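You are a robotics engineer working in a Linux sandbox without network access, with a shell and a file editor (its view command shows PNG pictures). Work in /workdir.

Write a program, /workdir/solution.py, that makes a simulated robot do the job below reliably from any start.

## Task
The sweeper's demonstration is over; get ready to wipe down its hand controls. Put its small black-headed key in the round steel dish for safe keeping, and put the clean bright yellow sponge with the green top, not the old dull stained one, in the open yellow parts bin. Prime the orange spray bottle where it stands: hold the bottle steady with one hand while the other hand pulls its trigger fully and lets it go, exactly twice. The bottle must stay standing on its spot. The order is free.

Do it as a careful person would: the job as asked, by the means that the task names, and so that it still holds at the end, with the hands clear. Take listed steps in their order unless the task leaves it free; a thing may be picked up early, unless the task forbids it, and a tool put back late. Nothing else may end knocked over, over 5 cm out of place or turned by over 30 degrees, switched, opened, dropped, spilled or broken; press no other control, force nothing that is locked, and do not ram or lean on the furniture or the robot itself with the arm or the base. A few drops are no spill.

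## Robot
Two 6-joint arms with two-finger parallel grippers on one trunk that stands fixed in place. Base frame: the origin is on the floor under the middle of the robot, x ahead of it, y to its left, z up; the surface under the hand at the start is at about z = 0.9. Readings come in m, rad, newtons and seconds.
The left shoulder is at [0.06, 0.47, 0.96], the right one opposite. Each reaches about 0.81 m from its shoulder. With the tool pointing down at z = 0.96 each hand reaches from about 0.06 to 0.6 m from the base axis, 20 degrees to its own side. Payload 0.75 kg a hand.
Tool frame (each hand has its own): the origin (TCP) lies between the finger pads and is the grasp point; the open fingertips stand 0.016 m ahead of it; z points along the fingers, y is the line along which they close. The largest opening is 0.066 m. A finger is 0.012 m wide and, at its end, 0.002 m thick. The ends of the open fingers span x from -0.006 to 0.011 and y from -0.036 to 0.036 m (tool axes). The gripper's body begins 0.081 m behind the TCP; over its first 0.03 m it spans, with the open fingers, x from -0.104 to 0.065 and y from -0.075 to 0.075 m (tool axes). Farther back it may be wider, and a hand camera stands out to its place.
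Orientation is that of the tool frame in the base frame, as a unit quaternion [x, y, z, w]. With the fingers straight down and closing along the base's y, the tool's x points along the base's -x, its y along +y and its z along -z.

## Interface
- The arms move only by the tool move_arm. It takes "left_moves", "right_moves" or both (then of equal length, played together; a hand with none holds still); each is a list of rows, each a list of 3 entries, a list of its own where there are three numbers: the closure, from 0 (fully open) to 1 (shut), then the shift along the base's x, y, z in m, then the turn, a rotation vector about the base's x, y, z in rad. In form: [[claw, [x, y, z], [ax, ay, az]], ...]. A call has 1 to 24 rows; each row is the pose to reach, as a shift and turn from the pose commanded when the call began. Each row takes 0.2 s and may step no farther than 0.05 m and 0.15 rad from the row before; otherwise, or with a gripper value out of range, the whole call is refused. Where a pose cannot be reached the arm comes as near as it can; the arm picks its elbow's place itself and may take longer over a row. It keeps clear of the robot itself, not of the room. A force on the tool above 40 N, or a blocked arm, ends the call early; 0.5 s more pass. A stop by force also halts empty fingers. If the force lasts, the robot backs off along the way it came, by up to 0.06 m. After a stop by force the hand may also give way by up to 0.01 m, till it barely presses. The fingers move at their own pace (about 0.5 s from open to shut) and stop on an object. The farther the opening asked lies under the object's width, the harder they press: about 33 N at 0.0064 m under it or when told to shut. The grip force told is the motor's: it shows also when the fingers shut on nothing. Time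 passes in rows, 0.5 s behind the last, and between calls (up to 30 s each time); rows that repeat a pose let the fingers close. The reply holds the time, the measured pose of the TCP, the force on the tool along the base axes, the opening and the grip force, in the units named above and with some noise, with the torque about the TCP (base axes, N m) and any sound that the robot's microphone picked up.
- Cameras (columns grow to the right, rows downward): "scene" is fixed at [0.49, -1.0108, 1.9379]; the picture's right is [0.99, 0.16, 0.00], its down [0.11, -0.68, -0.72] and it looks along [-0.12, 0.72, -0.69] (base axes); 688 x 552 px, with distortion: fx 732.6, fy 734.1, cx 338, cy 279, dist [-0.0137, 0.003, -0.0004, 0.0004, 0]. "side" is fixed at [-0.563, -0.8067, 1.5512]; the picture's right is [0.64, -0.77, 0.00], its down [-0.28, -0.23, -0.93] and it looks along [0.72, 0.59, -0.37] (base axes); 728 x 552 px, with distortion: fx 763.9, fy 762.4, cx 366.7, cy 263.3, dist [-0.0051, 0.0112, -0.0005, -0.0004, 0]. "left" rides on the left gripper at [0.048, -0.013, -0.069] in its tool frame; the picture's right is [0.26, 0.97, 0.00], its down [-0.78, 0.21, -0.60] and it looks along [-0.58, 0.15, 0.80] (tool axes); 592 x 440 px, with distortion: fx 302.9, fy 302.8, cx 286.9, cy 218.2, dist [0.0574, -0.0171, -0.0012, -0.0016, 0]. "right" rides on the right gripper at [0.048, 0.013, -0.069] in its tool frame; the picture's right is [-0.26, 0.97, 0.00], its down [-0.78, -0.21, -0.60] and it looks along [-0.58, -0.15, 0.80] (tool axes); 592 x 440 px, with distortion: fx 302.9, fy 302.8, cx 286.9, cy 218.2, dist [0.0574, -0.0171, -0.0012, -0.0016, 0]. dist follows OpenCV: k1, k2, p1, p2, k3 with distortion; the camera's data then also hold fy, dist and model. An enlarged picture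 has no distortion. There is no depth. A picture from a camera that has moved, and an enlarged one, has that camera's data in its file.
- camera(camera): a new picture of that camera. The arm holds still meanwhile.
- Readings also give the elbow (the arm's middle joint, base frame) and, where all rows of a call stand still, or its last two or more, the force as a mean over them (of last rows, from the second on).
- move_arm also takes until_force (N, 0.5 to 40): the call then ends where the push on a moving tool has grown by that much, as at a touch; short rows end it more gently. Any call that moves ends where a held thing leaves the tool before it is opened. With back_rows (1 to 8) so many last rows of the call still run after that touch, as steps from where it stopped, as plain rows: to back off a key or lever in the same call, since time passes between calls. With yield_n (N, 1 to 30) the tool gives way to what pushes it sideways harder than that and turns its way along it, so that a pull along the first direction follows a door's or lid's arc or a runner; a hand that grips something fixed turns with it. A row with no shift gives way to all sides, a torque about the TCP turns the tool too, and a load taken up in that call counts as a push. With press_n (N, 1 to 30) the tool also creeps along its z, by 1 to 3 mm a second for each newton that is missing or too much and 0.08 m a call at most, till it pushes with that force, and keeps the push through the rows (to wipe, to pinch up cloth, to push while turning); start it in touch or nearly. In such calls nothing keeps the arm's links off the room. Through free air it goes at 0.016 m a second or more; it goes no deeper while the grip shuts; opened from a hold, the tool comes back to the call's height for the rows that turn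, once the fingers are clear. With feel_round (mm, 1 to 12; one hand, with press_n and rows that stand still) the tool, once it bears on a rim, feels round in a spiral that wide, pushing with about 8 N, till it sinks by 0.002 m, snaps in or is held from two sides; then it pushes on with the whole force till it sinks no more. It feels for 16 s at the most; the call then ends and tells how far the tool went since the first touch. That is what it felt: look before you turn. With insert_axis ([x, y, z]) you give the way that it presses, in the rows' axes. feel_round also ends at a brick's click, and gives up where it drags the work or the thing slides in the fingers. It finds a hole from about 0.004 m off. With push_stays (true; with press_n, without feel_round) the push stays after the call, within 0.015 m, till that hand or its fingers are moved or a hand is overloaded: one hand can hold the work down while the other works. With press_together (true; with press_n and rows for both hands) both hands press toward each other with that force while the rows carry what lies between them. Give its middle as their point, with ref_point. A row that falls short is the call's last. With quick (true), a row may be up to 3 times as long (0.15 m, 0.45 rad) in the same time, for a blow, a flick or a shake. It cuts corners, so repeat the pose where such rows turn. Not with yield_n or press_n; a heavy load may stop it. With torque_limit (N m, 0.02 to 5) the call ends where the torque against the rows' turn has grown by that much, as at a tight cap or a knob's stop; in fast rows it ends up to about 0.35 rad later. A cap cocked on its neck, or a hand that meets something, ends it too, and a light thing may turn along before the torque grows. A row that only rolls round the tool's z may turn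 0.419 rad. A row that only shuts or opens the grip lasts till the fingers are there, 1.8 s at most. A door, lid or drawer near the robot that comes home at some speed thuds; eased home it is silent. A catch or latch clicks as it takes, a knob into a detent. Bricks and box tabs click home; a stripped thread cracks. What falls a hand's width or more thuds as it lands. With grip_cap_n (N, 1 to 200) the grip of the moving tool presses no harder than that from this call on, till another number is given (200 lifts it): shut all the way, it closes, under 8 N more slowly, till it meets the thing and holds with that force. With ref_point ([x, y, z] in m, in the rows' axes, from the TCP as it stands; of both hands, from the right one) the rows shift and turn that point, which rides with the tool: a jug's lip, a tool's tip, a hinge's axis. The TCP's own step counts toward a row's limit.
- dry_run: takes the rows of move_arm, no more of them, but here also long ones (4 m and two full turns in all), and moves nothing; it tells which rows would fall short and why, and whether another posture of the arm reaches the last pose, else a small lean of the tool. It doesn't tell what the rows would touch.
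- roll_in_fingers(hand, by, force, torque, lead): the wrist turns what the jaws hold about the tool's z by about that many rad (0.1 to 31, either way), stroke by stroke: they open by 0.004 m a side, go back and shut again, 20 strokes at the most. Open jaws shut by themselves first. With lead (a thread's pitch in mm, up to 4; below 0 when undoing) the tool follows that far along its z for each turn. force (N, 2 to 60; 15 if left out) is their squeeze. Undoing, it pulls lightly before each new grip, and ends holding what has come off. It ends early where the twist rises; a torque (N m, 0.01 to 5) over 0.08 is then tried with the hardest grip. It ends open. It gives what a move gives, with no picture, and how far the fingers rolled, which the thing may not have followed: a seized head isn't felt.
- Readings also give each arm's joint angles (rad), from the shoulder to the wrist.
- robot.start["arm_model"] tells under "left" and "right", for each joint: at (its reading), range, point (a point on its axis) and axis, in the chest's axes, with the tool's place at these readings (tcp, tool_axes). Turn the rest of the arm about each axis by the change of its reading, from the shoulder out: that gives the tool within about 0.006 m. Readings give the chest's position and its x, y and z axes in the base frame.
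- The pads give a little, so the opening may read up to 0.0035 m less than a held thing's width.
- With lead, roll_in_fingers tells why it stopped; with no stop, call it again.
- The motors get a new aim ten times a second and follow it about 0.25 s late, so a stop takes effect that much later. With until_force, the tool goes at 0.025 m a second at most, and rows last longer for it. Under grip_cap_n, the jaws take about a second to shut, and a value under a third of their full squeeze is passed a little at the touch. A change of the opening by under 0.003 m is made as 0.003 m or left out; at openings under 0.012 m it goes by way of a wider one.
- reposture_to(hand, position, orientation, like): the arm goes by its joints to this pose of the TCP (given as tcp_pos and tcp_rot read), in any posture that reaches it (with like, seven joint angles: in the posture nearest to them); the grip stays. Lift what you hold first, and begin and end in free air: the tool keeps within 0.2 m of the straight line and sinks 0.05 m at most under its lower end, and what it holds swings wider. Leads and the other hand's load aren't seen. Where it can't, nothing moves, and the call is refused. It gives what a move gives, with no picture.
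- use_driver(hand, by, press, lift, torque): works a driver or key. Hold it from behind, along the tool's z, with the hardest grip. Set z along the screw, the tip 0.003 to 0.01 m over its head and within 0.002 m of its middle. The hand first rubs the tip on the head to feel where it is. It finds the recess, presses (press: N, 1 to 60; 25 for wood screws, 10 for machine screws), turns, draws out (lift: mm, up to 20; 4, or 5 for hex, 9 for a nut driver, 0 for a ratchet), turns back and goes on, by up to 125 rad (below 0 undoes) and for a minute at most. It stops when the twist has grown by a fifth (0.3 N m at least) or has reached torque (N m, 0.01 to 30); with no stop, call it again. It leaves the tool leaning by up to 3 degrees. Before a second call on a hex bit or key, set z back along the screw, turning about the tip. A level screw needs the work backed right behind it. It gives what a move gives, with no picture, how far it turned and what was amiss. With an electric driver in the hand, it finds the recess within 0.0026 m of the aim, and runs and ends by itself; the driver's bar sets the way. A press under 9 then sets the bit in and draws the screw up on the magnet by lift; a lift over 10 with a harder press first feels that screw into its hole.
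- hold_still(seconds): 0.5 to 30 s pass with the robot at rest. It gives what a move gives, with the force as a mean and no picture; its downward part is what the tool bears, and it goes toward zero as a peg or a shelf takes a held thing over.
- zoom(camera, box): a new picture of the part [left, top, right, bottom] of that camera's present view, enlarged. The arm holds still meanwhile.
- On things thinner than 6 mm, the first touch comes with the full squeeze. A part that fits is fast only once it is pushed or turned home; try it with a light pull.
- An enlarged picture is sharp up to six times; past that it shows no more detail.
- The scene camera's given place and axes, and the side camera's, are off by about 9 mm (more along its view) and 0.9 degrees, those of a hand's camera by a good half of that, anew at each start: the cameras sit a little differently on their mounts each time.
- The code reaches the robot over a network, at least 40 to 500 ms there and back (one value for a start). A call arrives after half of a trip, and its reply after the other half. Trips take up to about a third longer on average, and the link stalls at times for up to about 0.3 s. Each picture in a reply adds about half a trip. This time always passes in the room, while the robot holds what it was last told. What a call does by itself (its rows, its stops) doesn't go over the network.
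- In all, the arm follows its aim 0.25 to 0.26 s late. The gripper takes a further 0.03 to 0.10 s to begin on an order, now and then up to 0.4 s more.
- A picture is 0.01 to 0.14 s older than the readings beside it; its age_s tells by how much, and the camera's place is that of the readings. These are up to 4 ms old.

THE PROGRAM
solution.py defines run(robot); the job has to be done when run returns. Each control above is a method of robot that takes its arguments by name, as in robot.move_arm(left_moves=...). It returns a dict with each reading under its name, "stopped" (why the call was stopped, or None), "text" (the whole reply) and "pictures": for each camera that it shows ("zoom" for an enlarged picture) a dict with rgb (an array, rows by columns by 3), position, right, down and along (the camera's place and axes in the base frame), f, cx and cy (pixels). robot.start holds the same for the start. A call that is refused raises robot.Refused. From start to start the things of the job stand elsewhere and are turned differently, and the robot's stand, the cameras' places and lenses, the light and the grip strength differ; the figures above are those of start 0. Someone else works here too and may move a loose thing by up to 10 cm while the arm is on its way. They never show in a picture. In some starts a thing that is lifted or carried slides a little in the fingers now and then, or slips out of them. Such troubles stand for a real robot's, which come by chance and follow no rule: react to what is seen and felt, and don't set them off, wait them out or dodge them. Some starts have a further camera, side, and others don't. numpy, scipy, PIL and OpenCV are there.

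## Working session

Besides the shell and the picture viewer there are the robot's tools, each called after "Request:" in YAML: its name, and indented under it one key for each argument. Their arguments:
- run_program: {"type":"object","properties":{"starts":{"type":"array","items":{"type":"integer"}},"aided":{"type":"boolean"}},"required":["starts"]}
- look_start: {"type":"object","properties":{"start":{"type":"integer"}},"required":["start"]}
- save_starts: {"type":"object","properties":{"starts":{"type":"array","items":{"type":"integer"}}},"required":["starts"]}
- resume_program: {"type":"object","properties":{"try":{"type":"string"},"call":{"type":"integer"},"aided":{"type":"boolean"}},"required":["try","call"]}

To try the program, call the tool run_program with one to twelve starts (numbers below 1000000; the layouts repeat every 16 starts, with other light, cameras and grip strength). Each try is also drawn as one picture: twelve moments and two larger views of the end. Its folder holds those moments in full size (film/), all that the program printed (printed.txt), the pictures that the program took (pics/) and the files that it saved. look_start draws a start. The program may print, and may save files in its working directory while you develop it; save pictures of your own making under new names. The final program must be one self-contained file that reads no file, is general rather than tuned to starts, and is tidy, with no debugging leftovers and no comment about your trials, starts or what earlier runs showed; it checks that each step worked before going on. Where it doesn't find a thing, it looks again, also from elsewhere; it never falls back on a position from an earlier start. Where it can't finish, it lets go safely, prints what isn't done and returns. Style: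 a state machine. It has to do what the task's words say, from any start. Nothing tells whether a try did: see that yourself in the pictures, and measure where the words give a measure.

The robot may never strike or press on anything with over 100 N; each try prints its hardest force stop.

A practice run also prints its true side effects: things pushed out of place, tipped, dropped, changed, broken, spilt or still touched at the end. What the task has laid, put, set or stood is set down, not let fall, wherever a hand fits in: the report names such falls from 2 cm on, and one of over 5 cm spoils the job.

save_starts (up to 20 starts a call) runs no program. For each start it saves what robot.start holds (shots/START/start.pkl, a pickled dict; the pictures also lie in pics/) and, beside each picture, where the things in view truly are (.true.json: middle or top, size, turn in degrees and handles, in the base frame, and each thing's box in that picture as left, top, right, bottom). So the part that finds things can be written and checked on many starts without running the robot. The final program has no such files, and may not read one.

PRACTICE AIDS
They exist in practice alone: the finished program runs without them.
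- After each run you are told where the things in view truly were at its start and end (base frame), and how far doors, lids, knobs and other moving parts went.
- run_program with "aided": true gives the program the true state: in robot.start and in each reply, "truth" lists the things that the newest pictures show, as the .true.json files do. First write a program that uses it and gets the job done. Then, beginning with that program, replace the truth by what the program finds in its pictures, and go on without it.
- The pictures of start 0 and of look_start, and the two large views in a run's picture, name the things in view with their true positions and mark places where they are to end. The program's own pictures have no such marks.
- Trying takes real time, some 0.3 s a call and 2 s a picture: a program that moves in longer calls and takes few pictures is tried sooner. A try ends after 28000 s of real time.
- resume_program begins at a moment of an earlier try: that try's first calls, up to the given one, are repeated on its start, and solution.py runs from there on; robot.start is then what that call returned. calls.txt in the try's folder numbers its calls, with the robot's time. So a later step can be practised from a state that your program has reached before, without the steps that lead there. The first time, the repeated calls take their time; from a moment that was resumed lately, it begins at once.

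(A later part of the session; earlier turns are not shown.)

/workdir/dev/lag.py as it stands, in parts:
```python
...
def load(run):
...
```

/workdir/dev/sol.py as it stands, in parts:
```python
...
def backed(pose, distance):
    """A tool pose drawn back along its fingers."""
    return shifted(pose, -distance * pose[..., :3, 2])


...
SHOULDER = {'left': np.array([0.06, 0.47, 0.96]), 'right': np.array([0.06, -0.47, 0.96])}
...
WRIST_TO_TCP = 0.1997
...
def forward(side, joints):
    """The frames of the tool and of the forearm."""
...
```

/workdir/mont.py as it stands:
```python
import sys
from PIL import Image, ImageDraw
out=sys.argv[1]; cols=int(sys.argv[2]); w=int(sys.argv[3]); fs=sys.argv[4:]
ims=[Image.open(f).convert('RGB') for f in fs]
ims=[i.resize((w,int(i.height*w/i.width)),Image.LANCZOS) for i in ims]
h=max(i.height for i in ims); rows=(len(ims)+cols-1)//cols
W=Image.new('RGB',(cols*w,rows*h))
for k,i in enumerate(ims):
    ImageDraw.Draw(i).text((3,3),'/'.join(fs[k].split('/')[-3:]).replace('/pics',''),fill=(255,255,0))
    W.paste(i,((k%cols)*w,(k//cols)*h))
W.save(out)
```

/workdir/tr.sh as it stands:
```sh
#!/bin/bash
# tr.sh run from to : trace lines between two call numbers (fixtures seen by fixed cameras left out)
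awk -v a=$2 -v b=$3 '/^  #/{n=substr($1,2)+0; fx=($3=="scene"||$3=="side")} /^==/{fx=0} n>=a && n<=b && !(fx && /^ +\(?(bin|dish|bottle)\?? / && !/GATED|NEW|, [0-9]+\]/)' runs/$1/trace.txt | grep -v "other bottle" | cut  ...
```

```bash
cd /workdir && cat > dev/lag2.py <<'EOF'
import glob, sys
sys.path.insert(0,'dev')
from lag import *
rows=[]
for run in sorted(glob.glob('runs/02[0-5]_start*/log.pkl')):
    run=run.split('/')[1]; bad=set()
    for d in load(run):
        if d['stop'] and 'measured one' not in d['stop']: bad.add(d['side'])
        if d['side'] in bad or d['stop']: continue
        P=np.vstack([d['o0'],d['path']])
        for j in (0,1,2,3,4,5):
            dq=d['q'][j]-d['q0'][j]; dd=np.diff(P[:,j])
            mono=(dd>-1e-4).all() or (dd<1e-4).all()
            if abs(dq)>0.02 and mono and np.sign(dq)==np.sign(dd.sum()):
                tool,fa=forward(d['side'],d['q'])
                wr=backed(tool,WRIST_TO_TCP*0.6)[:3,3]
                reach=np.linalg.norm((wr-SHOULDER[d['side']])[:2]); er=np.linalg.norm((fa[:3,3]-SHOULDER[d['side']])[:2])*np.sign(d['q'][1]+0.196)
                rows.append((j,np.sign(dq),reach,er,d['o'][j]-d['q'][j],len(d['path']),abs(dq),int(run.split('start')[1]),d['side']=='left'))
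R=np.array(rows)
for j in (1,2):
  for s in (1,-1):
    m=R[(R[:,0]==j)&(R[:,1]==s)]
    x=m[:,2] if j==1 else m[:,2]-m[:,3]
    print('joint',j,'dir',s,len(m))
    for lo in np.arange(0.1,0.7,0.08):
        k=(x>=lo)&(x<lo+0.08)
        if k.sum()>2: print('   reach %.2f n %3d lag %.4f sd %.4f  p10 %.3f p90 %.3f'%(lo+.04,k.sum(),np.median(m[k,4]),m[k,4].std(),*np.percentile(m[k,4],[10,90])))
for j in (0,3,4,5):
  for s in (1,-1):
    m=R[(R[:,0]==j)&(R[:,1]==s)]; print(j,s,len(m),np.percentile(m[:,4],[10,50,90]).round(4))
m=R[(R[:,0]==1)&(R[:,1]==-1)&(R[:,2]>0.4)]
for st in np.unique(m[:,7]):
    for sd in (0,1):
        k=(m[:,7]==st)&(m[:,8]==sd)
        if k.sum(): print(int(st),sd,k.sum(),(m[k,4]/m[k,2]).round(3)[:10])
EOF
python dev/lag2.py
```

```text
joint 1 dir 1 405
   reach 0.30 n  37 lag 0.0020 sd 0.0274  p10 -0.029 p90 0.010
   reach 0.38 n  91 lag 0.0007 sd 0.1022  p10 -0.023 p90 0.035
   reach 0.46 n 129 lag 0.0005 sd 0.0991  p10 -0.015 p90 0.020
   reach 0.54 n  97 lag -0.0011 sd 0.0104  p10 -0.013 p90 0.008
   reach 0.62 n  51 lag -0.0040 sd 0.0097  p10 -0.016 p90 0.005
joint 1 dir -1 407
   reach 0.22 n 105 lag -0.0215 sd 0.0974  p10 -0.056 p90 -0.011
   reach 0.30 n  56 lag -0.0272 sd 0.0595  p10 -0.049 p90 -0.018
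   reach 0.38 n  66 lag -0.0345 sd 0.1116  p10 -0.064 p90 -0.022
   reach 0.46 n  93 lag -0.0395 sd 0.0743  p10 -0.048 p90 -0.028
   reach 0.54 n  66 lag -0.0485 sd 0.0125  p10 -0.069 p90 -0.036
   reach 0.62 n  21 lag -0.0498 sd 0.0085  p10 -0.061 p90 -0.040
joint 2 dir 1 313
   reach 0.30 n 250 lag 0.0062 sd 0.0993  p10 -0.006 p90 0.087
   reach 0.38 n  63 lag 0.0122 sd 0.0240  p10 -0.003 p90 0.051
joint 2 dir -1 291
   reach 0.30 n 220 lag -0.0086 sd 0.1266  p10 -0.023 p90 0.069
   reach 0.38 n  71 lag -0.0088 sd 0.0256  p10 -0.024 p90 0.035
0 1 320 [-0.005  0.004  0.071]
0 -1 318 [-0.018 -0.004  0.009]
3 1 295 [-0.022  0.006  0.047]
3 -1 317 [-0.028 -0.005  0.034]
4 1 284 [-0.039  0.002  0.016]
4 -1 346 [-0.041 -0.007  0.007]
5 1 347 [-0.034  0.003  0.062]
5 -1 323 [-0.045 -0.003  0.048]
4 0 7 [-0.065 -0.081 -0.06  -0.151 -0.137 -0.147 -0.128]
4 1 8 [-0.078 -0.081 -0.086 -0.078 -0.066 -0.105 -0.094 -0.088]
5 0 14 [-0.085 -0.079 -0.132 -0.148 -0.102 -0.093 -0.092 -0.084 -0.057 -0.087]
5 1 11 [-0.089 -0.094 -0.076 -0.097 -0.096 -0.107 -0.094 -0.08  -0.088 -0.078]
6 0 8 [-0.079 -0.094 -0.077 -0.081 -0.091 -0.069 -0.069 -0.069]
6 1 10 [-0.09  -0.098 -0.088 -0.092 -0.097 -0.091 -0.091 -0.085 -0.094 -0.103]
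7 0 10 [-0.079 -0.084 -0.09  -0.075 -0.089 -0.089 -0.09  -0.087 -0.089 -0.087]
7 1 12 [-0.088 -0.088 -0.081 -0.086 -0.082 -0.084 -0.089 -0.093 -0.083 -0.083]
8 0 9 [-0.081 -0.057 -0.078 -0.103 -0.087 -0.092 -0.107 -0.094 -0.097]
8 1 8 [-0.085 -0.091 -0.094 -0.082 -0.085 -0.116 -0.116 -0.113]
9 0 5 [-0.087 -0.078 -0.076 -0.071 -0.063]
9 1 2 [-0.212 -0.228]
10 0 7 [-0.083 -0.084 -0.075 -0.083 -0.081 -0.088 -0.08 ]
10 1 5 [0.112 0.112 0.637 0.494 0.343]
11 0 10 [-0.068 -0.101 -0.128 -0.128 -0.144 -0.13  -0.072 -0.072 -0.047 -0.079]
11 1 5 [0.058 0.058 1.015 0.809 0.351]
12 0 11 [-0.083 -0.087 -0.082 -0.078 -0.065 -0.092 -0.074 -0.089 -0.092 -0.091]
12 1 11 [-0.092 -0.082 -0.083 -0.082 -0.074 -0.084 -0.094 -0.094 -0.105 -0.095]
13 0 6 [-0.076 -0.062 -0.077 -0.125 -0.123 -0.105]
13 1 12 [-0.08  -0.084 -0.057 -0.099 -0.077 -0.069 -0.065 -0.06  -0.083 -0.082]
14 0 10 [-0.088 -0.086 -0.071 -0.063 -0.071 -0.107 -0.09  -0.09  -0.061 -0.072]
14 1 10 [-0.087 -0.074 -0.091 -0.083 -0.086 -0.064 -0.088 -0.09  -0.082 -0.092]
15 0 5 [-0.06  -0.07  -0.073 -0.084 -0.067]
15 1 3 [-0.109 -0.115 -0.118]
```

```bash
cd /workdir && for s in 10 14; do echo "--- $s"; awk '/== PULL/{p=1} /== CHOOSE/{if(p)exit} p' runs/025_start$s/trace.txt | awk '/^  #/{fx=($3=="scene"||$3=="side")} !fx' | grep -v "other bottle\|dish\|  (\?bin\|camera" | cut -c1-120 ; done
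```

```text
--- 10
== PULL Priming at call 158, 167 s
  #159 l 1 rows tcp [0.492 0.167 1.1  ] w 66.0 g 0 F 17 q [-0.22  0.5   1.37 -1.56  1.54  1.89]  
  #160 l 2 rows tcp [0.49  0.166 1.099] w 49.4 g 21 F 13 q [-0.22  0.51  1.37 -1.56  1.54  1.87] heard: click 
  #161 l 2 rows tcp [0.49  0.166 1.099] w 49.4 g 20 F 12 q [-0.22  0.51  1.37 -1.56  1.55  1.87]  
  #162 l 2 rows tcp [0.49  0.166 1.099] w 49.4 g 21 F 12 q [-0.22  0.51  1.37 -1.56  1.55  1.87]  
== RELEASE Priming at call 162, 171 s
  #163 l 2 rows tcp [0.492 0.167 1.099] w 66.0 g 0 F 6 q [-0.22  0.51  1.37 -1.56  1.54  1.89]  
  #164 l 1 rows tcp [0.497 0.166 1.099] w 66.0 g 0 F 5 q [-0.22  0.51  1.37 -1.57  1.52  1.89]  
  #165 l 6 rows tcp [0.501 0.193 1.1  ] w 66.0 g 0 F 19 q [-0.17  0.49  1.38 -1.54  1.56  1.88]  
== REACH_TRIGGER Priming at call 165, 175 s
     bottle 0.97 0.06 745 [0.9 1.8 0.0|-0.1 0.0 8.1] at 0.483 0.168 11 chi [17]
     settle miss (tool) [ 0.1 -0.3 -3.9]
     bottle 0.96 0.06 745 [-0.2 1.0 0.0|-0.0 0.0 6.5] at 0.482 0.167 11 chi [11]
  #168 l 1 rows tcp [0.501 0.198 1.102] w 66.0 g 0 F 22 q [-0.16  0.46  1.44 -1.56  1.52  1.91]  
  #169 l 1 rows tcp [0.501 0.198 1.1  ] w 66.0 g 0 F 18 q [-0.16  0.45  1.44 -1.55  1.51  1.9 ]  
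     settle miss (tool) [-0.2 -0.3  1.1]
     bottle 0.95 0.06 715 [-0.3 1.2 -0.3|-0.1 0.0 5.0] at 0.482 0.167 11 chi [7]
  #171 l 6 rows tcp [0.495 0.17  1.098] w 66.0 g 0 F 10 q [-0.22  0.45  1.46 -1.58  1.45  1.92]  
  #172 l 1 rows tcp [0.497 0.169 1.1  ] w 66.0 g 0 F 19 q [-0.22  0.45  1.46 -1.59  1.44  1.93]  
     settle miss (tool) [ 0.7 -0.  -0.7]
     bottle 0.96 0.06 765 [0.0 0.8 -0.0|-0.0 -0.1 5.0] at 0.482 0.167 12 chi [7]
     settle miss (tool) [ 1.   0.  -1.1]
== PULL Priming at call 173, 180 s
  #174 l 1 rows tcp [0.493 0.171 1.1  ] w 66.0 g 0 F 12 q [-0.22  0.45  1.47 -1.59  1.46  1.93]  
  #175 l 2 rows tcp [0.491 0.169 1.099] w 49.0 g 21 F 20 q [-0.22  0.44  1.47 -1.58  1.46  1.92] heard: click 
  #176 l 2 rows tcp [0.49  0.169 1.099] w 49.0 g 21 F 19 q [-0.22  0.44  1.47 -1.58  1.46  1.92]  
  #177 l 2 rows tcp [0.49  0.17  1.099] w 49.0 g 21 F 18 q [-0.22  0.44  1.47 -1.58  1.46  1.92]  
== RELEASE Priming at call 177, 185 s
  #178 l 2 rows tcp [0.492 0.172 1.1  ] w 66.0 g 0 F 6 q [-0.22  0.44  1.47 -1.58  1.47  1.93]  
  #179 l 1 rows tcp [0.498 0.172 1.1  ] w 66.0 g 0 F 7 q [-0.22  0.44  1.47 -1.6   1.44  1.93]  
  #180 l 5 rows tcp [0.5   0.198 1.099] w 66.0 g 0 F 22 q [-0.16  0.44  1.49 -1.57  1.49  1.93]  
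== LET_GO Priming at call 180, 188 s
  #181 l 2 rows tcp [0.5   0.198 1.099] w 66.0 g 0 F 20 q [-0.16  0.43  1.49 -1.57  1.49  1.93]  
  #182 l 6 rows tcp [0.503 0.246 1.097] w 66.0 g 0 F 17 q [-0.05  0.43  1.49 -1.53  1.59  1.93]  
  #183 r 2 rows tcp [0.487 0.153 1.046] w 65.9 g 0 F 4 q [ 1.1   0.94  0.75 -1.7   0.52  1.83]  
  #184 r 10 rows tcp [0.428 0.104 1.039] w 65.9 g 0 F 21 q [ 1.15  0.63  1.33 -2.08  0.61  2.27]  
     bottle 0.64 0.15 315 [8.5 5.7 1.2|-0.3 -0.4 6.7] at 0.491 0.172 14 chi [15]
--- 14
== PULL Priming at call 143, 165 s
  #144 l 1 rows tcp [0.553 0.074 1.101] w 66.0 g 1 F 9 q [-0.37  0.8   0.94 -1.73  1.34 -1.37]  
  #145 l 2 rows tcp [0.554 0.073 1.101] w 46.2 g 16 F 20 q [-0.37  0.8   0.94 -1.73  1.33 -1.35] heard: click 
  #146 l 2 rows tcp [0.554 0.073 1.101] w 45.9 g 32 F 7 q [-0.37  0.8   0.94 -1.73  1.33 -1.35]  
  #147 l 2 rows tcp [0.554 0.073 1.101] w 45.9 g 32 F 6 q [-0.37  0.8   0.94 -1.73  1.33 -1.35]  
== RELEASE Priming at call 147, 171 s
  #148 l 2 rows tcp [0.553 0.073 1.1  ] w 66.0 g 0 F 3 q [-0.37  0.8   0.94 -1.73  1.33 -1.35]  
  #149 l 1 rows tcp [0.55  0.075 1.101] w 66.0 g 0 F 8 q [-0.37  0.8   0.94 -1.73  1.36 -1.37]  
  #150 l 5 rows tcp [0.552 0.105 1.096] w 66.0 g 0 F 28 q [-0.31  0.77  1.   -1.71  1.42 -1.37]  
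== REACH_TRIGGER Priming at call 150, 175 s
     bottle 0.82 0.39 510 [-0.6 -0.3 0.2|0.1 0.0 -4.3] at 0.563 0.067 144 chi [4]
     settle miss (tool) [1.  0.4 1.8]
     bottle 0.82 0.40 510 [-0.3 0.3 0.1|0.1 -0.0 -3.8] at 0.563 0.068 144 chi [3]
     settle miss (tool) [1.  0.1 1.7]
     bottle 0.83 0.40 520 [-0.2 0.4 0.1|0.1 -0.0 -3.5] at 0.563 0.068 143 chi [3]
  #154 l 6 rows tcp [0.547 0.078 1.097] w 66.0 g 0 F 28 q [-0.36  0.82  0.89 -1.7   1.4  -1.42]  
  #155 l 1 rows tcp [0.547 0.076 1.099] w 66.0 g 0 F 27 q [-0.36  0.83  0.88 -1.7   1.4  -1.42]  
     settle miss (tool) [ 1.1 -0.2  0.5]
     bottle 0.82 0.30 465 [-0.3 0.2 0.3|0.1 0.1 -4.1] at 0.563 0.068 142 chi [4]
     settle miss (tool) [ 1.2 -0.3  0.2]
== PULL Priming at call 156, 179 s
  #157 l 1 rows tcp [0.554 0.074 1.1  ] w 66.0 g 0 F 4 q [-0.36  0.83  0.88 -1.72  1.37 -1.4 ]  
  #158 l 2 rows tcp [0.554 0.072 1.099] w 44.6 g 16 F 5 q [-0.37  0.83  0.88 -1.72  1.36 -1.39] heard: click 
  #159 l 2 rows tcp [0.554 0.072 1.099] w 44.3 g 32 F 5 q [-0.37  0.83  0.88 -1.72  1.36 -1.39]  
  #160 l 2 rows tcp [0.554 0.072 1.099] w 44.3 g 33 F 4 q [-0.37  0.83  0.88 -1.72  1.36 -1.39]  
== RELEASE Priming at call 160, 184 s
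  #161 l 2 rows tcp [0.554 0.072 1.099] w 66.0 g 0 F 3 q [-0.37  0.83  0.88 -1.72  1.36 -1.38]  
  #162 l 1 rows tcp [0.548 0.074 1.099] w 66.0 g 0 F 15 q [-0.37  0.83  0.88 -1.71  1.4  -1.41]  
  #163 l 6 rows tcp [0.555 0.104 1.1  ] w 66.0 g 0 F 29 q [-0.31  0.82  0.9  -1.7   1.46 -1.42]  
== LET_GO Priming at call 163, 189 s
  #164 l 2 rows tcp [0.555 0.105 1.1  ] w 66.0 g 0 F 27 q [-0.31  0.82  0.9  -1.7   1.46 -1.42]  
  #165 l 6 rows tcp [0.56  0.151 1.095] w 66.0 g 0 F 29 q [-0.23  0.79  0.96 -1.68  1.55 -1.4 ]  
  #166 r 2 rows tcp [0.54  0.078 1.072] w 65.7 g 0 F 6 q [ 0.71  0.78  0.96  1.79  0.54 -1.93]  
  #167 r 10 rows tcp [0.508 0.012 1.066] w 65.7 g 0 F 24 q [ 0.66  0.53  1.44  2.1   0.65 -2.28]  
     bottle 0.94 0.14 585 [0.3 -1.5 1.1|-0.2 -0.1 -8.4] at 0.564 0.066 137 chi [11]
```

View /workdir/runs/025_start10/film.png

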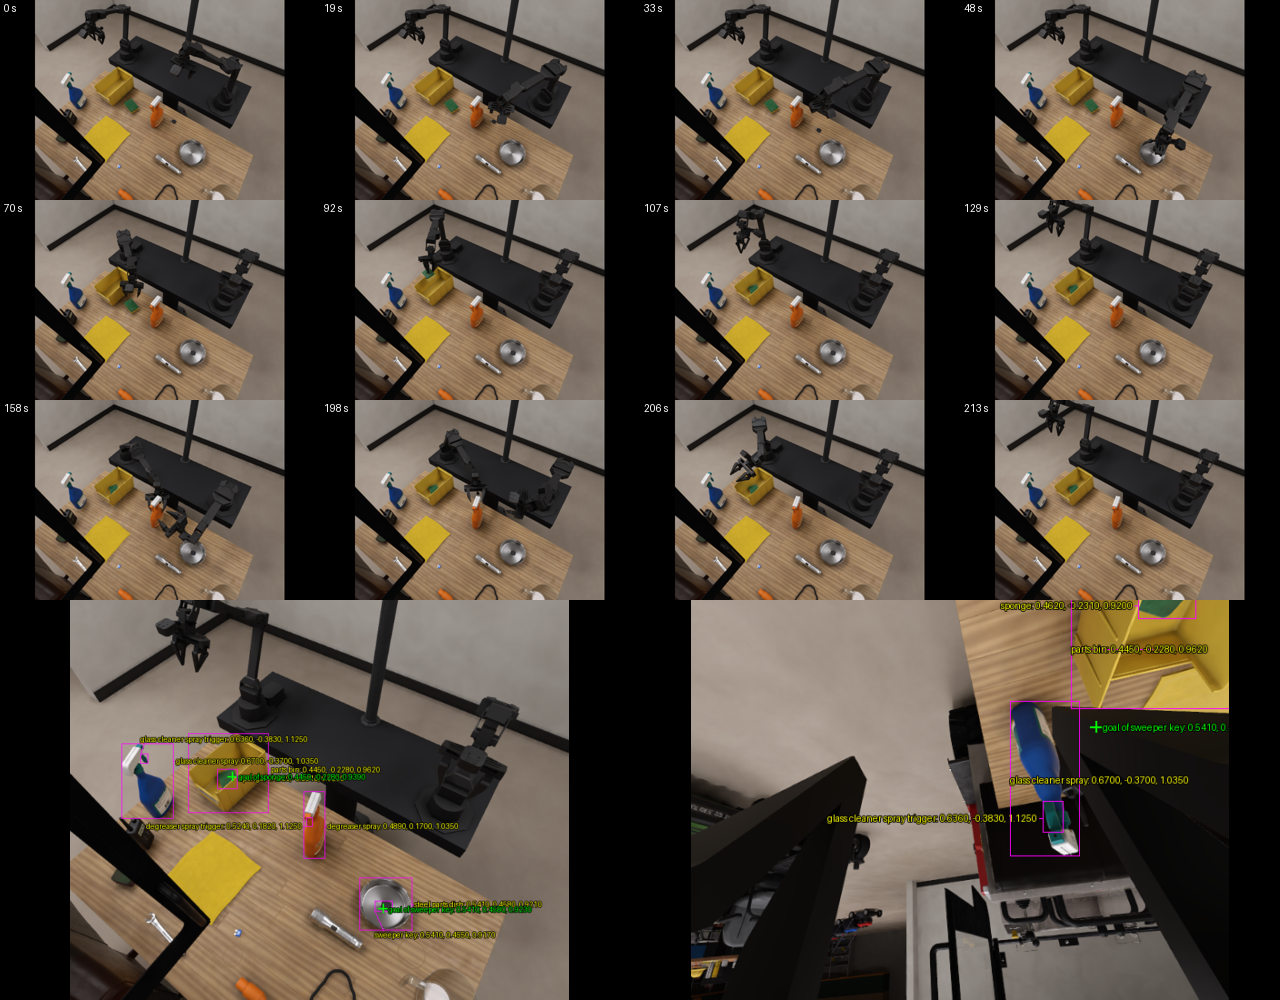

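```bash
cd /workdir && ./tr.sh 025_start13 10 60 150 | grep -v "(\?dish\|  (\?bin\|camera scene\|bottle" | head -90; echo; awk '/== HOLD_BOTTLE/{p=1} /!! setback/{if(p)exit} p' runs/025_start13/trace.txt | grep -v "other bottle\|dish\|  (\?bin" | cut -c1-140
```

```text
     sponge 0.97 0.74 159 [-0.1 0.1 -0.8|-0.0 -0.1 0.0] at 0.439 -0.027 111 chi [0]
  #11 camera left
  #12 camera left
     inside False
     sponge 0.97 0.75 160 [0.1 0.1 -0.6|-0.0 -0.1 -0.0] at 0.438 -0.027 111 chi [0]
  #14 zoom scene
  #15 zoom scene
     key NEW 0.69 1.00 210 [0.0 0.0 -0.0|0.0 0.0 0.0] at 0.420 0.168 -91 chi [0]
     plan left cost 0.19 own 0.18 clear [50.] q [-0.7   0.33  1.3  -0.    1.51 -0.  ] 0.0s
  #16 l 9 rows tcp [0.406 0.168 1.008] w 66.0 g 0 F 7 q [-0.7   0.35  1.27 -0.05  1.52 -0.  ]  
     sponge 0.96 0.75 159 [0.1 0.0 -0.5|-0.0 -0.1 -0.0] at 0.437 -0.026 111 chi [0]
     (key? 0.35 1.00 58 in sight 1.00)
  #18 camera left
     key 0.99 1.00 216 [0.7 -0.9 -3.8|-0.1 0.1 2.6] at 0.421 0.168 -89 chi [1]
== PICK KeyErrand at call 18, 13 s
     plan left cost 0.05 own 0.00 clear [50. 50. 50.] q [-0.71  0.45  1.42 -0.    1.27  0.87] 0.0s
  #19 l 2 rows tcp [0.406 0.167 1.007] w 44.0 g 0 F 5 q [-0.7   0.35  1.27 -0.04  1.51 -0.  ]  
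  #20 l 8 rows tcp [0.419 0.159 0.964] w 44.0 g 0 F 21 q [-0.7   0.35  1.42 -0.04  1.26  0.85]  
     sponge 0.96 0.77 162 [0.2 -0.0 -0.4|-0.0 -0.1 0.0] at 0.437 -0.027 111 chi [0]
     (key? 0.00 0.93 0 in sight 1.00)
  #22 camera left
     (key? None in sight 1.00)
     key 0.64 0.52 66 [45.5 -35.5 -0.5|0.0 0.0 26.5] at 0.464 0.133 -64 chi [198, 0]
     (sponge? 0.09 1.00 175 in sight 1.00)
!! setback
== RECOVER KeyErrand at call 22, 17 s
  #23 l 2 rows tcp [0.419 0.159 0.964] w 66.0 g 0 F 18 q [-0.7   0.35  1.43 -0.04  1.25  0.85]  
  #24 l 1 rows tcp [0.419 0.16  0.979] w 66.0 g 0 F 16 q [-0.7   0.31  1.43 -0.04  1.25  0.85]  
== CHOOSE KeyErrand at call 24, 20 s
== FIND KeyErrand at call 24, 20 s
     plan left cost 0.21 own 0.16 clear [50.] q [-0.47  0.17  1.19  0.33  1.66  0.91] 0.0s
  #25 l 8 rows tcp [0.464 0.328 1.122] w 66.0 g 0 F 8 q [-0.46  0.16  1.2   0.27  1.65  0.9 ]  
     sponge 0.96 0.77 160 [0.2 -0.0 -0.3|-0.0 -0.1 0.1] at 0.437 -0.027 111 chi [0]
     (key? 0.53 1.00 63 in sight 1.00)
  #27 camera left
     key 0.90 0.37 39 [-3.3 4.0 -0.1|0.0 -0.0 -3.5] at 0.460 0.136 -67 chi [1]
     (sponge? 0.96 0.29 102 in sight 0.25)
  #28 camera left
     inside False
     plan left cost 0.17 own 0.12 clear [50.] q [-0.76  0.47  1.08  0.16  1.51  0.98] 0.0s
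  #29 l 8 rows tcp [0.443 0.14  1.01 ] w 66.0 g 0 F 21 q [-0.75  0.47  1.08  0.1   1.51  0.98]  
     sponge 0.96 0.77 162 [0.3 0.1 -0.3|-0.0 -0.1 -0.0] at 0.436 -0.028 111 chi [0]
     (key? 0.58 1.00 63 in sight 1.00)
  #31 camera left
     key 0.94 1.00 191 [1.1 -0.3 -0.5|0.0 0.0 -1.1] at 0.463 0.132 -66 chi [0]
     sponge 0.99 1.00 442 [3.7 -2.9 -2.1|0.3 0.2 0.2] at 0.439 -0.031 111 chi [1]
== PICK KeyErrand at call 31, 25 s
     plan left cost 0.03 own 0.00 clear [47. 50. 50.] q [-0.71  0.66  1.05 -0.    1.43  0.44] 0.0s
  #32 l 2 rows tcp [0.444 0.139 1.009] w 44.0 g 0 F 18 q [-0.75  0.47  1.08  0.1   1.51  0.98]  
  #33 l 6 rows tcp [0.463 0.123 0.979] w 44.0 g 0 F 23 q [-0.7   0.55  1.04 -0.05  1.43  0.44]  
     sponge 0.96 0.77 160 [-0.5 0.4 -0.3|-0.0 -0.1 -0.0] at 0.436 -0.029 111 chi [0]
     (key? 0.50 1.00 62 in sight 1.00)
  #35 camera left
     key 0.91 1.00 238 [-0.0 0.2 -1.1|0.0 0.1 -0.1] at 0.461 0.133 -66 chi [0]
  #36 l 4 rows tcp [0.465 0.124 0.936] w 44.0 g 0 F 7 q [-0.69  0.63  1.05 -0.06  1.41  0.44]  
     settle miss (tool) [-0.2 -0.7 -2. ]
  #37 camera left
     key 0.68 1.00 208 [0.2 -1.0 -0.8|0.0 -0.0 -0.1] at 0.460 0.131 -66 chi [0]
  #38 l 5 rows tcp [0.465 0.123 0.92 ] w 44.0 g 0 F 11 q [-0.69  0.66  1.05 -0.06  1.41  0.44]  
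  #39 l 2 rows tcp [0.464 0.123 0.919] w 24.8 g 33 F 21 q [-0.69  0.66  1.04 -0.06  1.41  0.44]  
  #40 l 5 rows tcp [0.466 0.122 0.961] w 0.0 g 25 F 11 q [-0.69  0.58  1.04 -0.06  1.41  0.44]  stopped in row 5 (left hand): the held thing left the 
!! setback
== RECOVER KeyErrand at call 40, 36 s
  #41 l 2 rows tcp [0.466 0.122 0.96 ] w 66.0 g 0 F 10 q [-0.69  0.58  1.05 -0.06  1.41  0.44]  
  #42 l 2 rows tcp [0.465 0.123 0.987] w 66.0 g 0 F 11 q [-0.69  0.54  1.05 -0.06  1.41  0.44]  
== CHOOSE KeyErrand at call 42, 38 s
== FIND KeyErrand at call 42, 38 s
     plan left cost 0.21 own 0.19 clear [50.] q [-0.38  0.21  1.09  0.16  1.76  0.47] 0.0s
  #43 l 9 rows tcp [0.467 0.339 1.135] w 66.0 g 0 F 11 q [-0.36  0.21  1.05  0.1   1.77  0.49]  
     sponge 0.94 0.77 158 [-0.3 0.4 -0.2|-0.0 -0.1 -0.0] at 0.436 -0.029 111 chi [0]
  #45 camera left
  #46 camera left
     inside False
     sponge 0.96 0.77 160 [-0.3 0.4 -0.2|-0.0 -0.1 -0.0] at 0.436 -0.029 111 chi [0]
  #48 zoom scene
     key NEW 0.69 1.00 210 [0.0 0.0 -0.0|0.0 0.0 0.0] at 0.465 0.131 -64 chi [0]
     plan left cost 0.19 own 0.14 clear [50.] q [-0.76  0.49  1.04  0.16  1.53  0.98] 0.0s
  #49 l 9 rows tcp [0.455 0.139 1.013] w 66.0 g 0 F 12 q [-0.74  0.5   1.02  0.1   1.52  0.99]  
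     sponge 0.95 0.76 159 [-0.2 0.5 -0.2|-0.0 -0.1 0.0] at 0.436 -0.029 111 chi [0]
     key 0.62 1.00 63 [-0.6 -0.8 -0.0|-0.0 -0.0 -1.7] at 0.464 0.131 -66 chi [0]
  #51 camera left
     key 0.95 1.00 194 [-0.2 0.4 -0.5|0.0 0.0 -0.0] at 0.464 0.131 -65 chi [0]
     sponge 0.98 1.00 441 [0.5 -2.2 -2.3|0.2 0.1 -0.2] at 0.436 -0.032 111 chi [0]
== PICK KeyErrand at call 51, 44 s
     plan left cost 0.03 own 0.00 clear [44. 50. 50.] q [-0.7   0.68  1.03 -0.    1.44  0.42] 0.0s
  #52 l 2 rows tcp [0.455 0.139 1.012] w 44.0 g 0 F 8 q [-0.74  0.5   1.02  0.1   1.52  0.99]  
  #53 l 6 rows tcp [0.468 0.122 0.977] w 44.0 g 0 F 14 q [-0.69  0.58  1.   -0.04  1.44  0.43]  
     sponge 0.96 0.77 160 [-0.3 0.4 -0.2|-0.0 -0.1 0.0] at 0.436 -0.029 111 chi [0]
     (key? 0.49 1.00 62 in sight 1.00)
  #55 camera left

== HOLD_BOTTLE Priming at call 135, 146 s
  #136 r 2 rows tcp [ 0.303 -0.469  1.23 ] w 66.0 g 0 F 12 q [-0.02 -0.48  1.48  0.03  1.76  0.02]  
  #137 r 16 rows tcp [ 0.509 -0.371  1.17 ] w 66.0 g 0 F 18 q [ 0.52  0.06  1.36 -0.77  1.35  0.93]  
  #138 camera scene
     bottle 0.89 1.00 355 [0.2 -0.1 -0.1|-0.0 0.0 0.5] at 0.587 -0.029 102 chi [0]
  #139 r 15 rows tcp [ 0.514 -0.022  1.092] w 66.0 g 0 F 21 q [ 1.04  0.57  1.21 -1.56  0.98  1.77]  
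  #140 camera scene
     bottle 0.88 1.00 348 [0.3 -0.0 -0.1|0.0 -0.0 0.3] at 0.587 -0.029 101 chi [0]
  #141 camera right
     bottle 0.95 0.24 695 [1.8 -4.3 20.6|0.6 -1.0 -1.1] at 0.589 -0.033 100 chi [2]
```

```bash
cd /workdir && awk '/== PICK/{p=1} /== CARRY/{if(p)exit} p' runs/025_start15/trace.txt | grep -v "bottle\|dish\|  (\?bin\|camera scene" | cut -c1-170
```

```text
== PICK KeyErrand at call 23, 22 s
     plan left cost 3.27 own 1.48 clear [ 9. 10. 29.] q [-0.32  0.05  2.14 -0.67  0.64 -1.89] 0.7s
  #24 l 2 rows tcp [0.404 0.274 1.007] w 44.0 g 0 F 6 q [-0.43  0.09  1.66 -0.17  1.34 -0.93]  
  #25 l 15 rows tcp [0.419 0.272 0.974] w 44.0 g 0 F 15 q [-0.32 -0.09  2.13 -0.68  0.63 -1.88]  
     key 0.86 0.45 27 [-2.4 0.1 0.0|-0.0 -0.0 -0.4] at 0.415 0.269 -90 chi [0]
     sponge 0.90 0.63 108 [0.0 0.1 -0.1|0.0 0.0 0.2] at 0.418 -0.060 16 chi [0]
  #27 camera left
     key 0.96 1.00 250 [-0.7 2.4 0.6|0.0 -0.0 0.2] at 0.416 0.271 -89 chi [0]
  #28 l 4 rows tcp [0.416 0.276 0.93 ] w 44.0 g 0 F 5 q [-0.31  0.01  2.13 -0.68  0.64 -1.88]  
  #29 l 1 rows tcp [0.418 0.275 0.932] w 44.0 g 0 F 4 q [-0.3   0.02  2.13 -0.72  0.64 -1.84]  
     settle miss (tool) [ 1.1  1.3 -2.8]
  #30 camera left
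     key 0.90 1.00 320 [0.1 -1.0 -1.1|0.0 -0.0 -0.1] at 0.417 0.268 -90 chi [0]
  #31 l 4 rows tcp [0.416 0.276 0.916] w 43.9 g 0 F 12 q [-0.31  0.05  2.13 -0.69  0.63 -1.88]  
  #32 l 2 rows tcp [0.416 0.275 0.916] w 0.0 g 19 F 2 q [-0.32  0.05  2.13 -0.69  0.64 -1.88]  stopped in row 1 (left hand): the force on the tool passed its limit at 40 
!! setback
== RECOVER KeyErrand at call 32, 36 s
  #33 l 2 rows tcp [0.415 0.275 0.916] w 65.8 g 0 F 1 q [-0.32  0.05  2.13 -0.69  0.64 -1.88]  
  #34 l 4 rows tcp [0.417 0.275 0.984] w 66.0 g 0 F 9 q [-0.31 -0.12  2.13 -0.69  0.64 -1.88]  
== CHOOSE KeyErrand at call 34, 39 s
== FIND KeyErrand at call 34, 39 s
     plan left cost 0.29 own 0.21 clear [50.] q [-0.37  0.12  1.26 -0.19  1.47 -1.54] 0.0s
  #35 l 10 rows tcp [0.467 0.273 1.131] w 66.0 g 0 F 18 q [-0.36  0.12  1.23 -0.22  1.47 -1.53]  
     (key? 0.24 0.68 18 in sight 1.00)
     sponge 0.90 0.63 108 [-0.0 0.1 -0.1|0.0 0.0 0.1] at 0.418 -0.060 16 chi [0]
  #37 camera left
     (key? 0.34 0.96 61 in sight 1.00)
  #38 camera left
     inside False
     plan left cost 0.20 own 0.14 clear [50.] q [-0.44  0.07  1.67 -0.16  1.33 -0.93] 0.0s
  #39 l 7 rows tcp [0.405 0.272 1.018] w 66.0 g 0 F 17 q [-0.43  0.06  1.65 -0.18  1.33 -0.92]  
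     (key? 0.25 0.59 15 in sight 0.65)
     sponge 0.90 0.63 108 [0.0 0.0 -0.0|0.0 0.0 0.1] at 0.418 -0.060 16 chi [0]
  #41 camera left
     (key? 0.23 1.00 71 in sight 1.00)
     key 0.99 1.00 220 [10.8 -16.6 -2.5|0.1 0.0 27.3] at 0.427 0.252 -62 chi [213, 0]
== PICK KeyErrand at call 41, 46 s
     plan left cost 4.40 own 2.70 clear [ 9.  9. 29.] q [-0.6   0.1   2.01  0.23  0.64 -0.29] 0.8s
  #42 l 2 rows tcp [0.404 0.272 1.018] w 44.0 g 0 F 13 q [-0.44  0.06  1.66 -0.18  1.32 -0.91]  
  #43 l 12 rows tcp [0.428 0.246 0.98 ] w 44.0 g 0 F 15 q [-0.61 -0.04  2.    0.22  0.64 -0.29]  
     key 0.66 0.52 24 [-3.0 0.9 0.0|-0.0 -0.0 -0.8] at 0.425 0.253 -63 chi [0]
     sponge 0.90 0.63 108 [0.1 0.0 -0.0|0.0 0.0 0.1] at 0.418 -0.061 16 chi [0]
  #45 camera left
     key 0.84 0.72 196 [-1.2 1.0 -2.2|0.1 0.1 0.3] at 0.427 0.253 -62 chi [0]
  #46 l 4 rows tcp [0.425 0.247 0.932] w 44.0 g 0 F 5 q [-0.61  0.07  2.    0.23  0.64 -0.3 ]  
  #47 l 1 rows tcp [0.427 0.246 0.932] w 44.0 g 0 F 5 q [-0.62  0.07  2.    0.26  0.63 -0.32]  
     settle miss (tool) [-0.8  1.1 -4.5]
  #48 camera left
     key 0.66 0.96 209 [1.0 -0.7 -1.6|0.1 0.0 0.7] at 0.429 0.251 -61 chi [0]
  #49 l 4 rows tcp [0.426 0.246 0.92 ] w 43.7 g 0 F 19 q [-0.61  0.1   2.    0.22  0.64 -0.29]  
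  #50 l 2 rows tcp [0.428 0.245 0.92 ] w 25.2 g 24 F 13 q [-0.61  0.11  1.99  0.22  0.64 -0.3 ]  
  #51 l 5 rows tcp [0.43  0.244 0.963] w 25.2 g 24 F 12 q [-0.61  0.01  1.99  0.22  0.64 -0.3 ]  
```

```bash
cd /workdir && python mont.py pics/a.png 3 560 runs/025_start15/fit_027_left.jpg runs/025_start15/fit_030_left.jpg runs/025_start15/fit_041_left.jpg runs/025_start15/fit_045_left.jpg runs/025_start15/fit_048_left.jpg runs/025_start15/fit_026_scene.jpg; python - <<'EOF'
import pickle
log=pickle.load(open('/workdir/runs/025_start15/log.pkl','rb'))
for i in (30,31,32): print(log[i][1] if i==31 else '', log[i][2]['text'][:900]); print()
EOF
```

```text
 clock: 34.6
left_tcp_pos: [0.4161, 0.2758, 0.9156]
left_tcp_rot: [0.824, -0.49, 0.244, 0.146]
left_force: [-8.0, 5.2, 7.1]
left_torque: [-0.18, 0.17, -0.06]
left_gripper_width: 0.0439
left_grip_force: 0.0
left_joint angles: [0.312, 0.052, 0.0, 2.135, 0.691, 0.634, 1.878]
left_elbow: [0.131, 0.447, 1.2569]
right_tcp_pos: [0.3003, -0.4702, 1.1586]
right_tcp_rot: [0.002, 1.0, -0.001, -0.003]
right_force: [-1.0, 0.1, -0.3]
right_torque: [0.01, -0.02, 0.06]
right_gripper_width: 0.066
right_grip_force: 0.0
right_joint angles: [0.002, -0.337, 0.0, 1.585, -0.002, 1.901, 0.003]
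right_elbow: [0.0168, -0.4701, 1.2631]
left joints allow a turn about the tool's z of: [4.887, -1.047]
chest position: [-0.0, 0.0, 0.96]
chest axes: [[1.0, 0.0, 0.0002], [0.0, 1.0, 0.0], [-0.0002, 0.0, 1.0]]

{'left_moves': [[1.0, [0, 0, 0], [0, 0, 0]], [1.0, [0, 0, 0], [0, 0, 0]]], 'grip_cap_n': 200} clock: 35.7
left_tcp_pos: [0.4159, 0.2751, 0.9157]
left_tcp_rot: [0.824, -0.491, 0.242, 0.146]
left_force: [0.7, -1.7, 1.0]
left_mean force: [-7.89, 5.28, 8.56]
left_torque: [0.03, -0.25, 0.15]
left_gripper_width: 0.0
left_grip_force: 18.9
left_joint angles: [0.316, 0.054, 0.0, 2.133, 0.688, 0.635, 1.885]
left_elbow: [0.1321, 0.4468, 1.256]
right_tcp_pos: [0.3003, -0.4702, 1.1586]
right_tcp_rot: [0.002, 1.0, -0.001, -0.003]
right_force: [1.2, 0.6, 0.0]
right_mean force: [0.28, 0.14, 0.14]
right_torque: [-0.02, -0.01, 0.03]
right_gripper_width: 0.066
right_grip_force: 0.1
right_joint angles: [0.002, -0.337, 0.0, 1.585, -0.002, 1.901, 0.003]
right_elbow: [0.0168, -0.4701, 1.2631]
left joints allow a turn about the tool's z of: [4.887, -1.047]
chest position: [-0.0, 0.0, 0.96]
chest axes: [[1.0, 0.0, 0.0001], [0.0, 1.0, 0.0], [-0.0001, 0.0, 1.0]]
stops so far: 1, the hardest at 40 N
stopped

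 clock: 37.3
left_tcp_pos: [0.4154, 0.2748, 0.9158]
left_tcp_rot: [0.824, -0.491, 0.242, 0.147]
left_force: [0.3, -1.2, 0.3]
left_mean force: [0.23, -1.04, 0.09]
left_torque: [-0.02, -0.1, 0.16]
left_gripper_width: 0.0658
left_grip_force: 0.0
left_joint angles: [0.316, 0.052, 0.0, 2.133, 0.689, 0.637, 1.883]
left_elbow: [0.1321, 0.4468, 1.256]
right_tcp_pos: [0.3003, -0.4702, 1.1586]
right_tcp_rot: [0.002, 1.0, -0.001, -0.003]
right_force: [0.3, 0.0, -0.3]
right_mean force: [0.12, -0.07, 0.1]
right_torque: [0.0, 0.01, 0.0]
right_gripper_width: 0.066
right_grip_force: 0.0
right_joint angles: [0.002, -0.337, 0.0, 1.585, -0.002, 1.901, 0.003]
right_elbow: [0.0168, -0.4701, 1.2631]
left joints allow a turn about the tool's z of: [4.887, -1.047]
chest position: [0.0001, 0.0, 0.96]
chest axes: [[1.0, 0.0, 0.0], [0.0, 1.0, 0.0], [0.0, 0.0, 1.0]]
stops so far: 1, the hardest at 40 N
```

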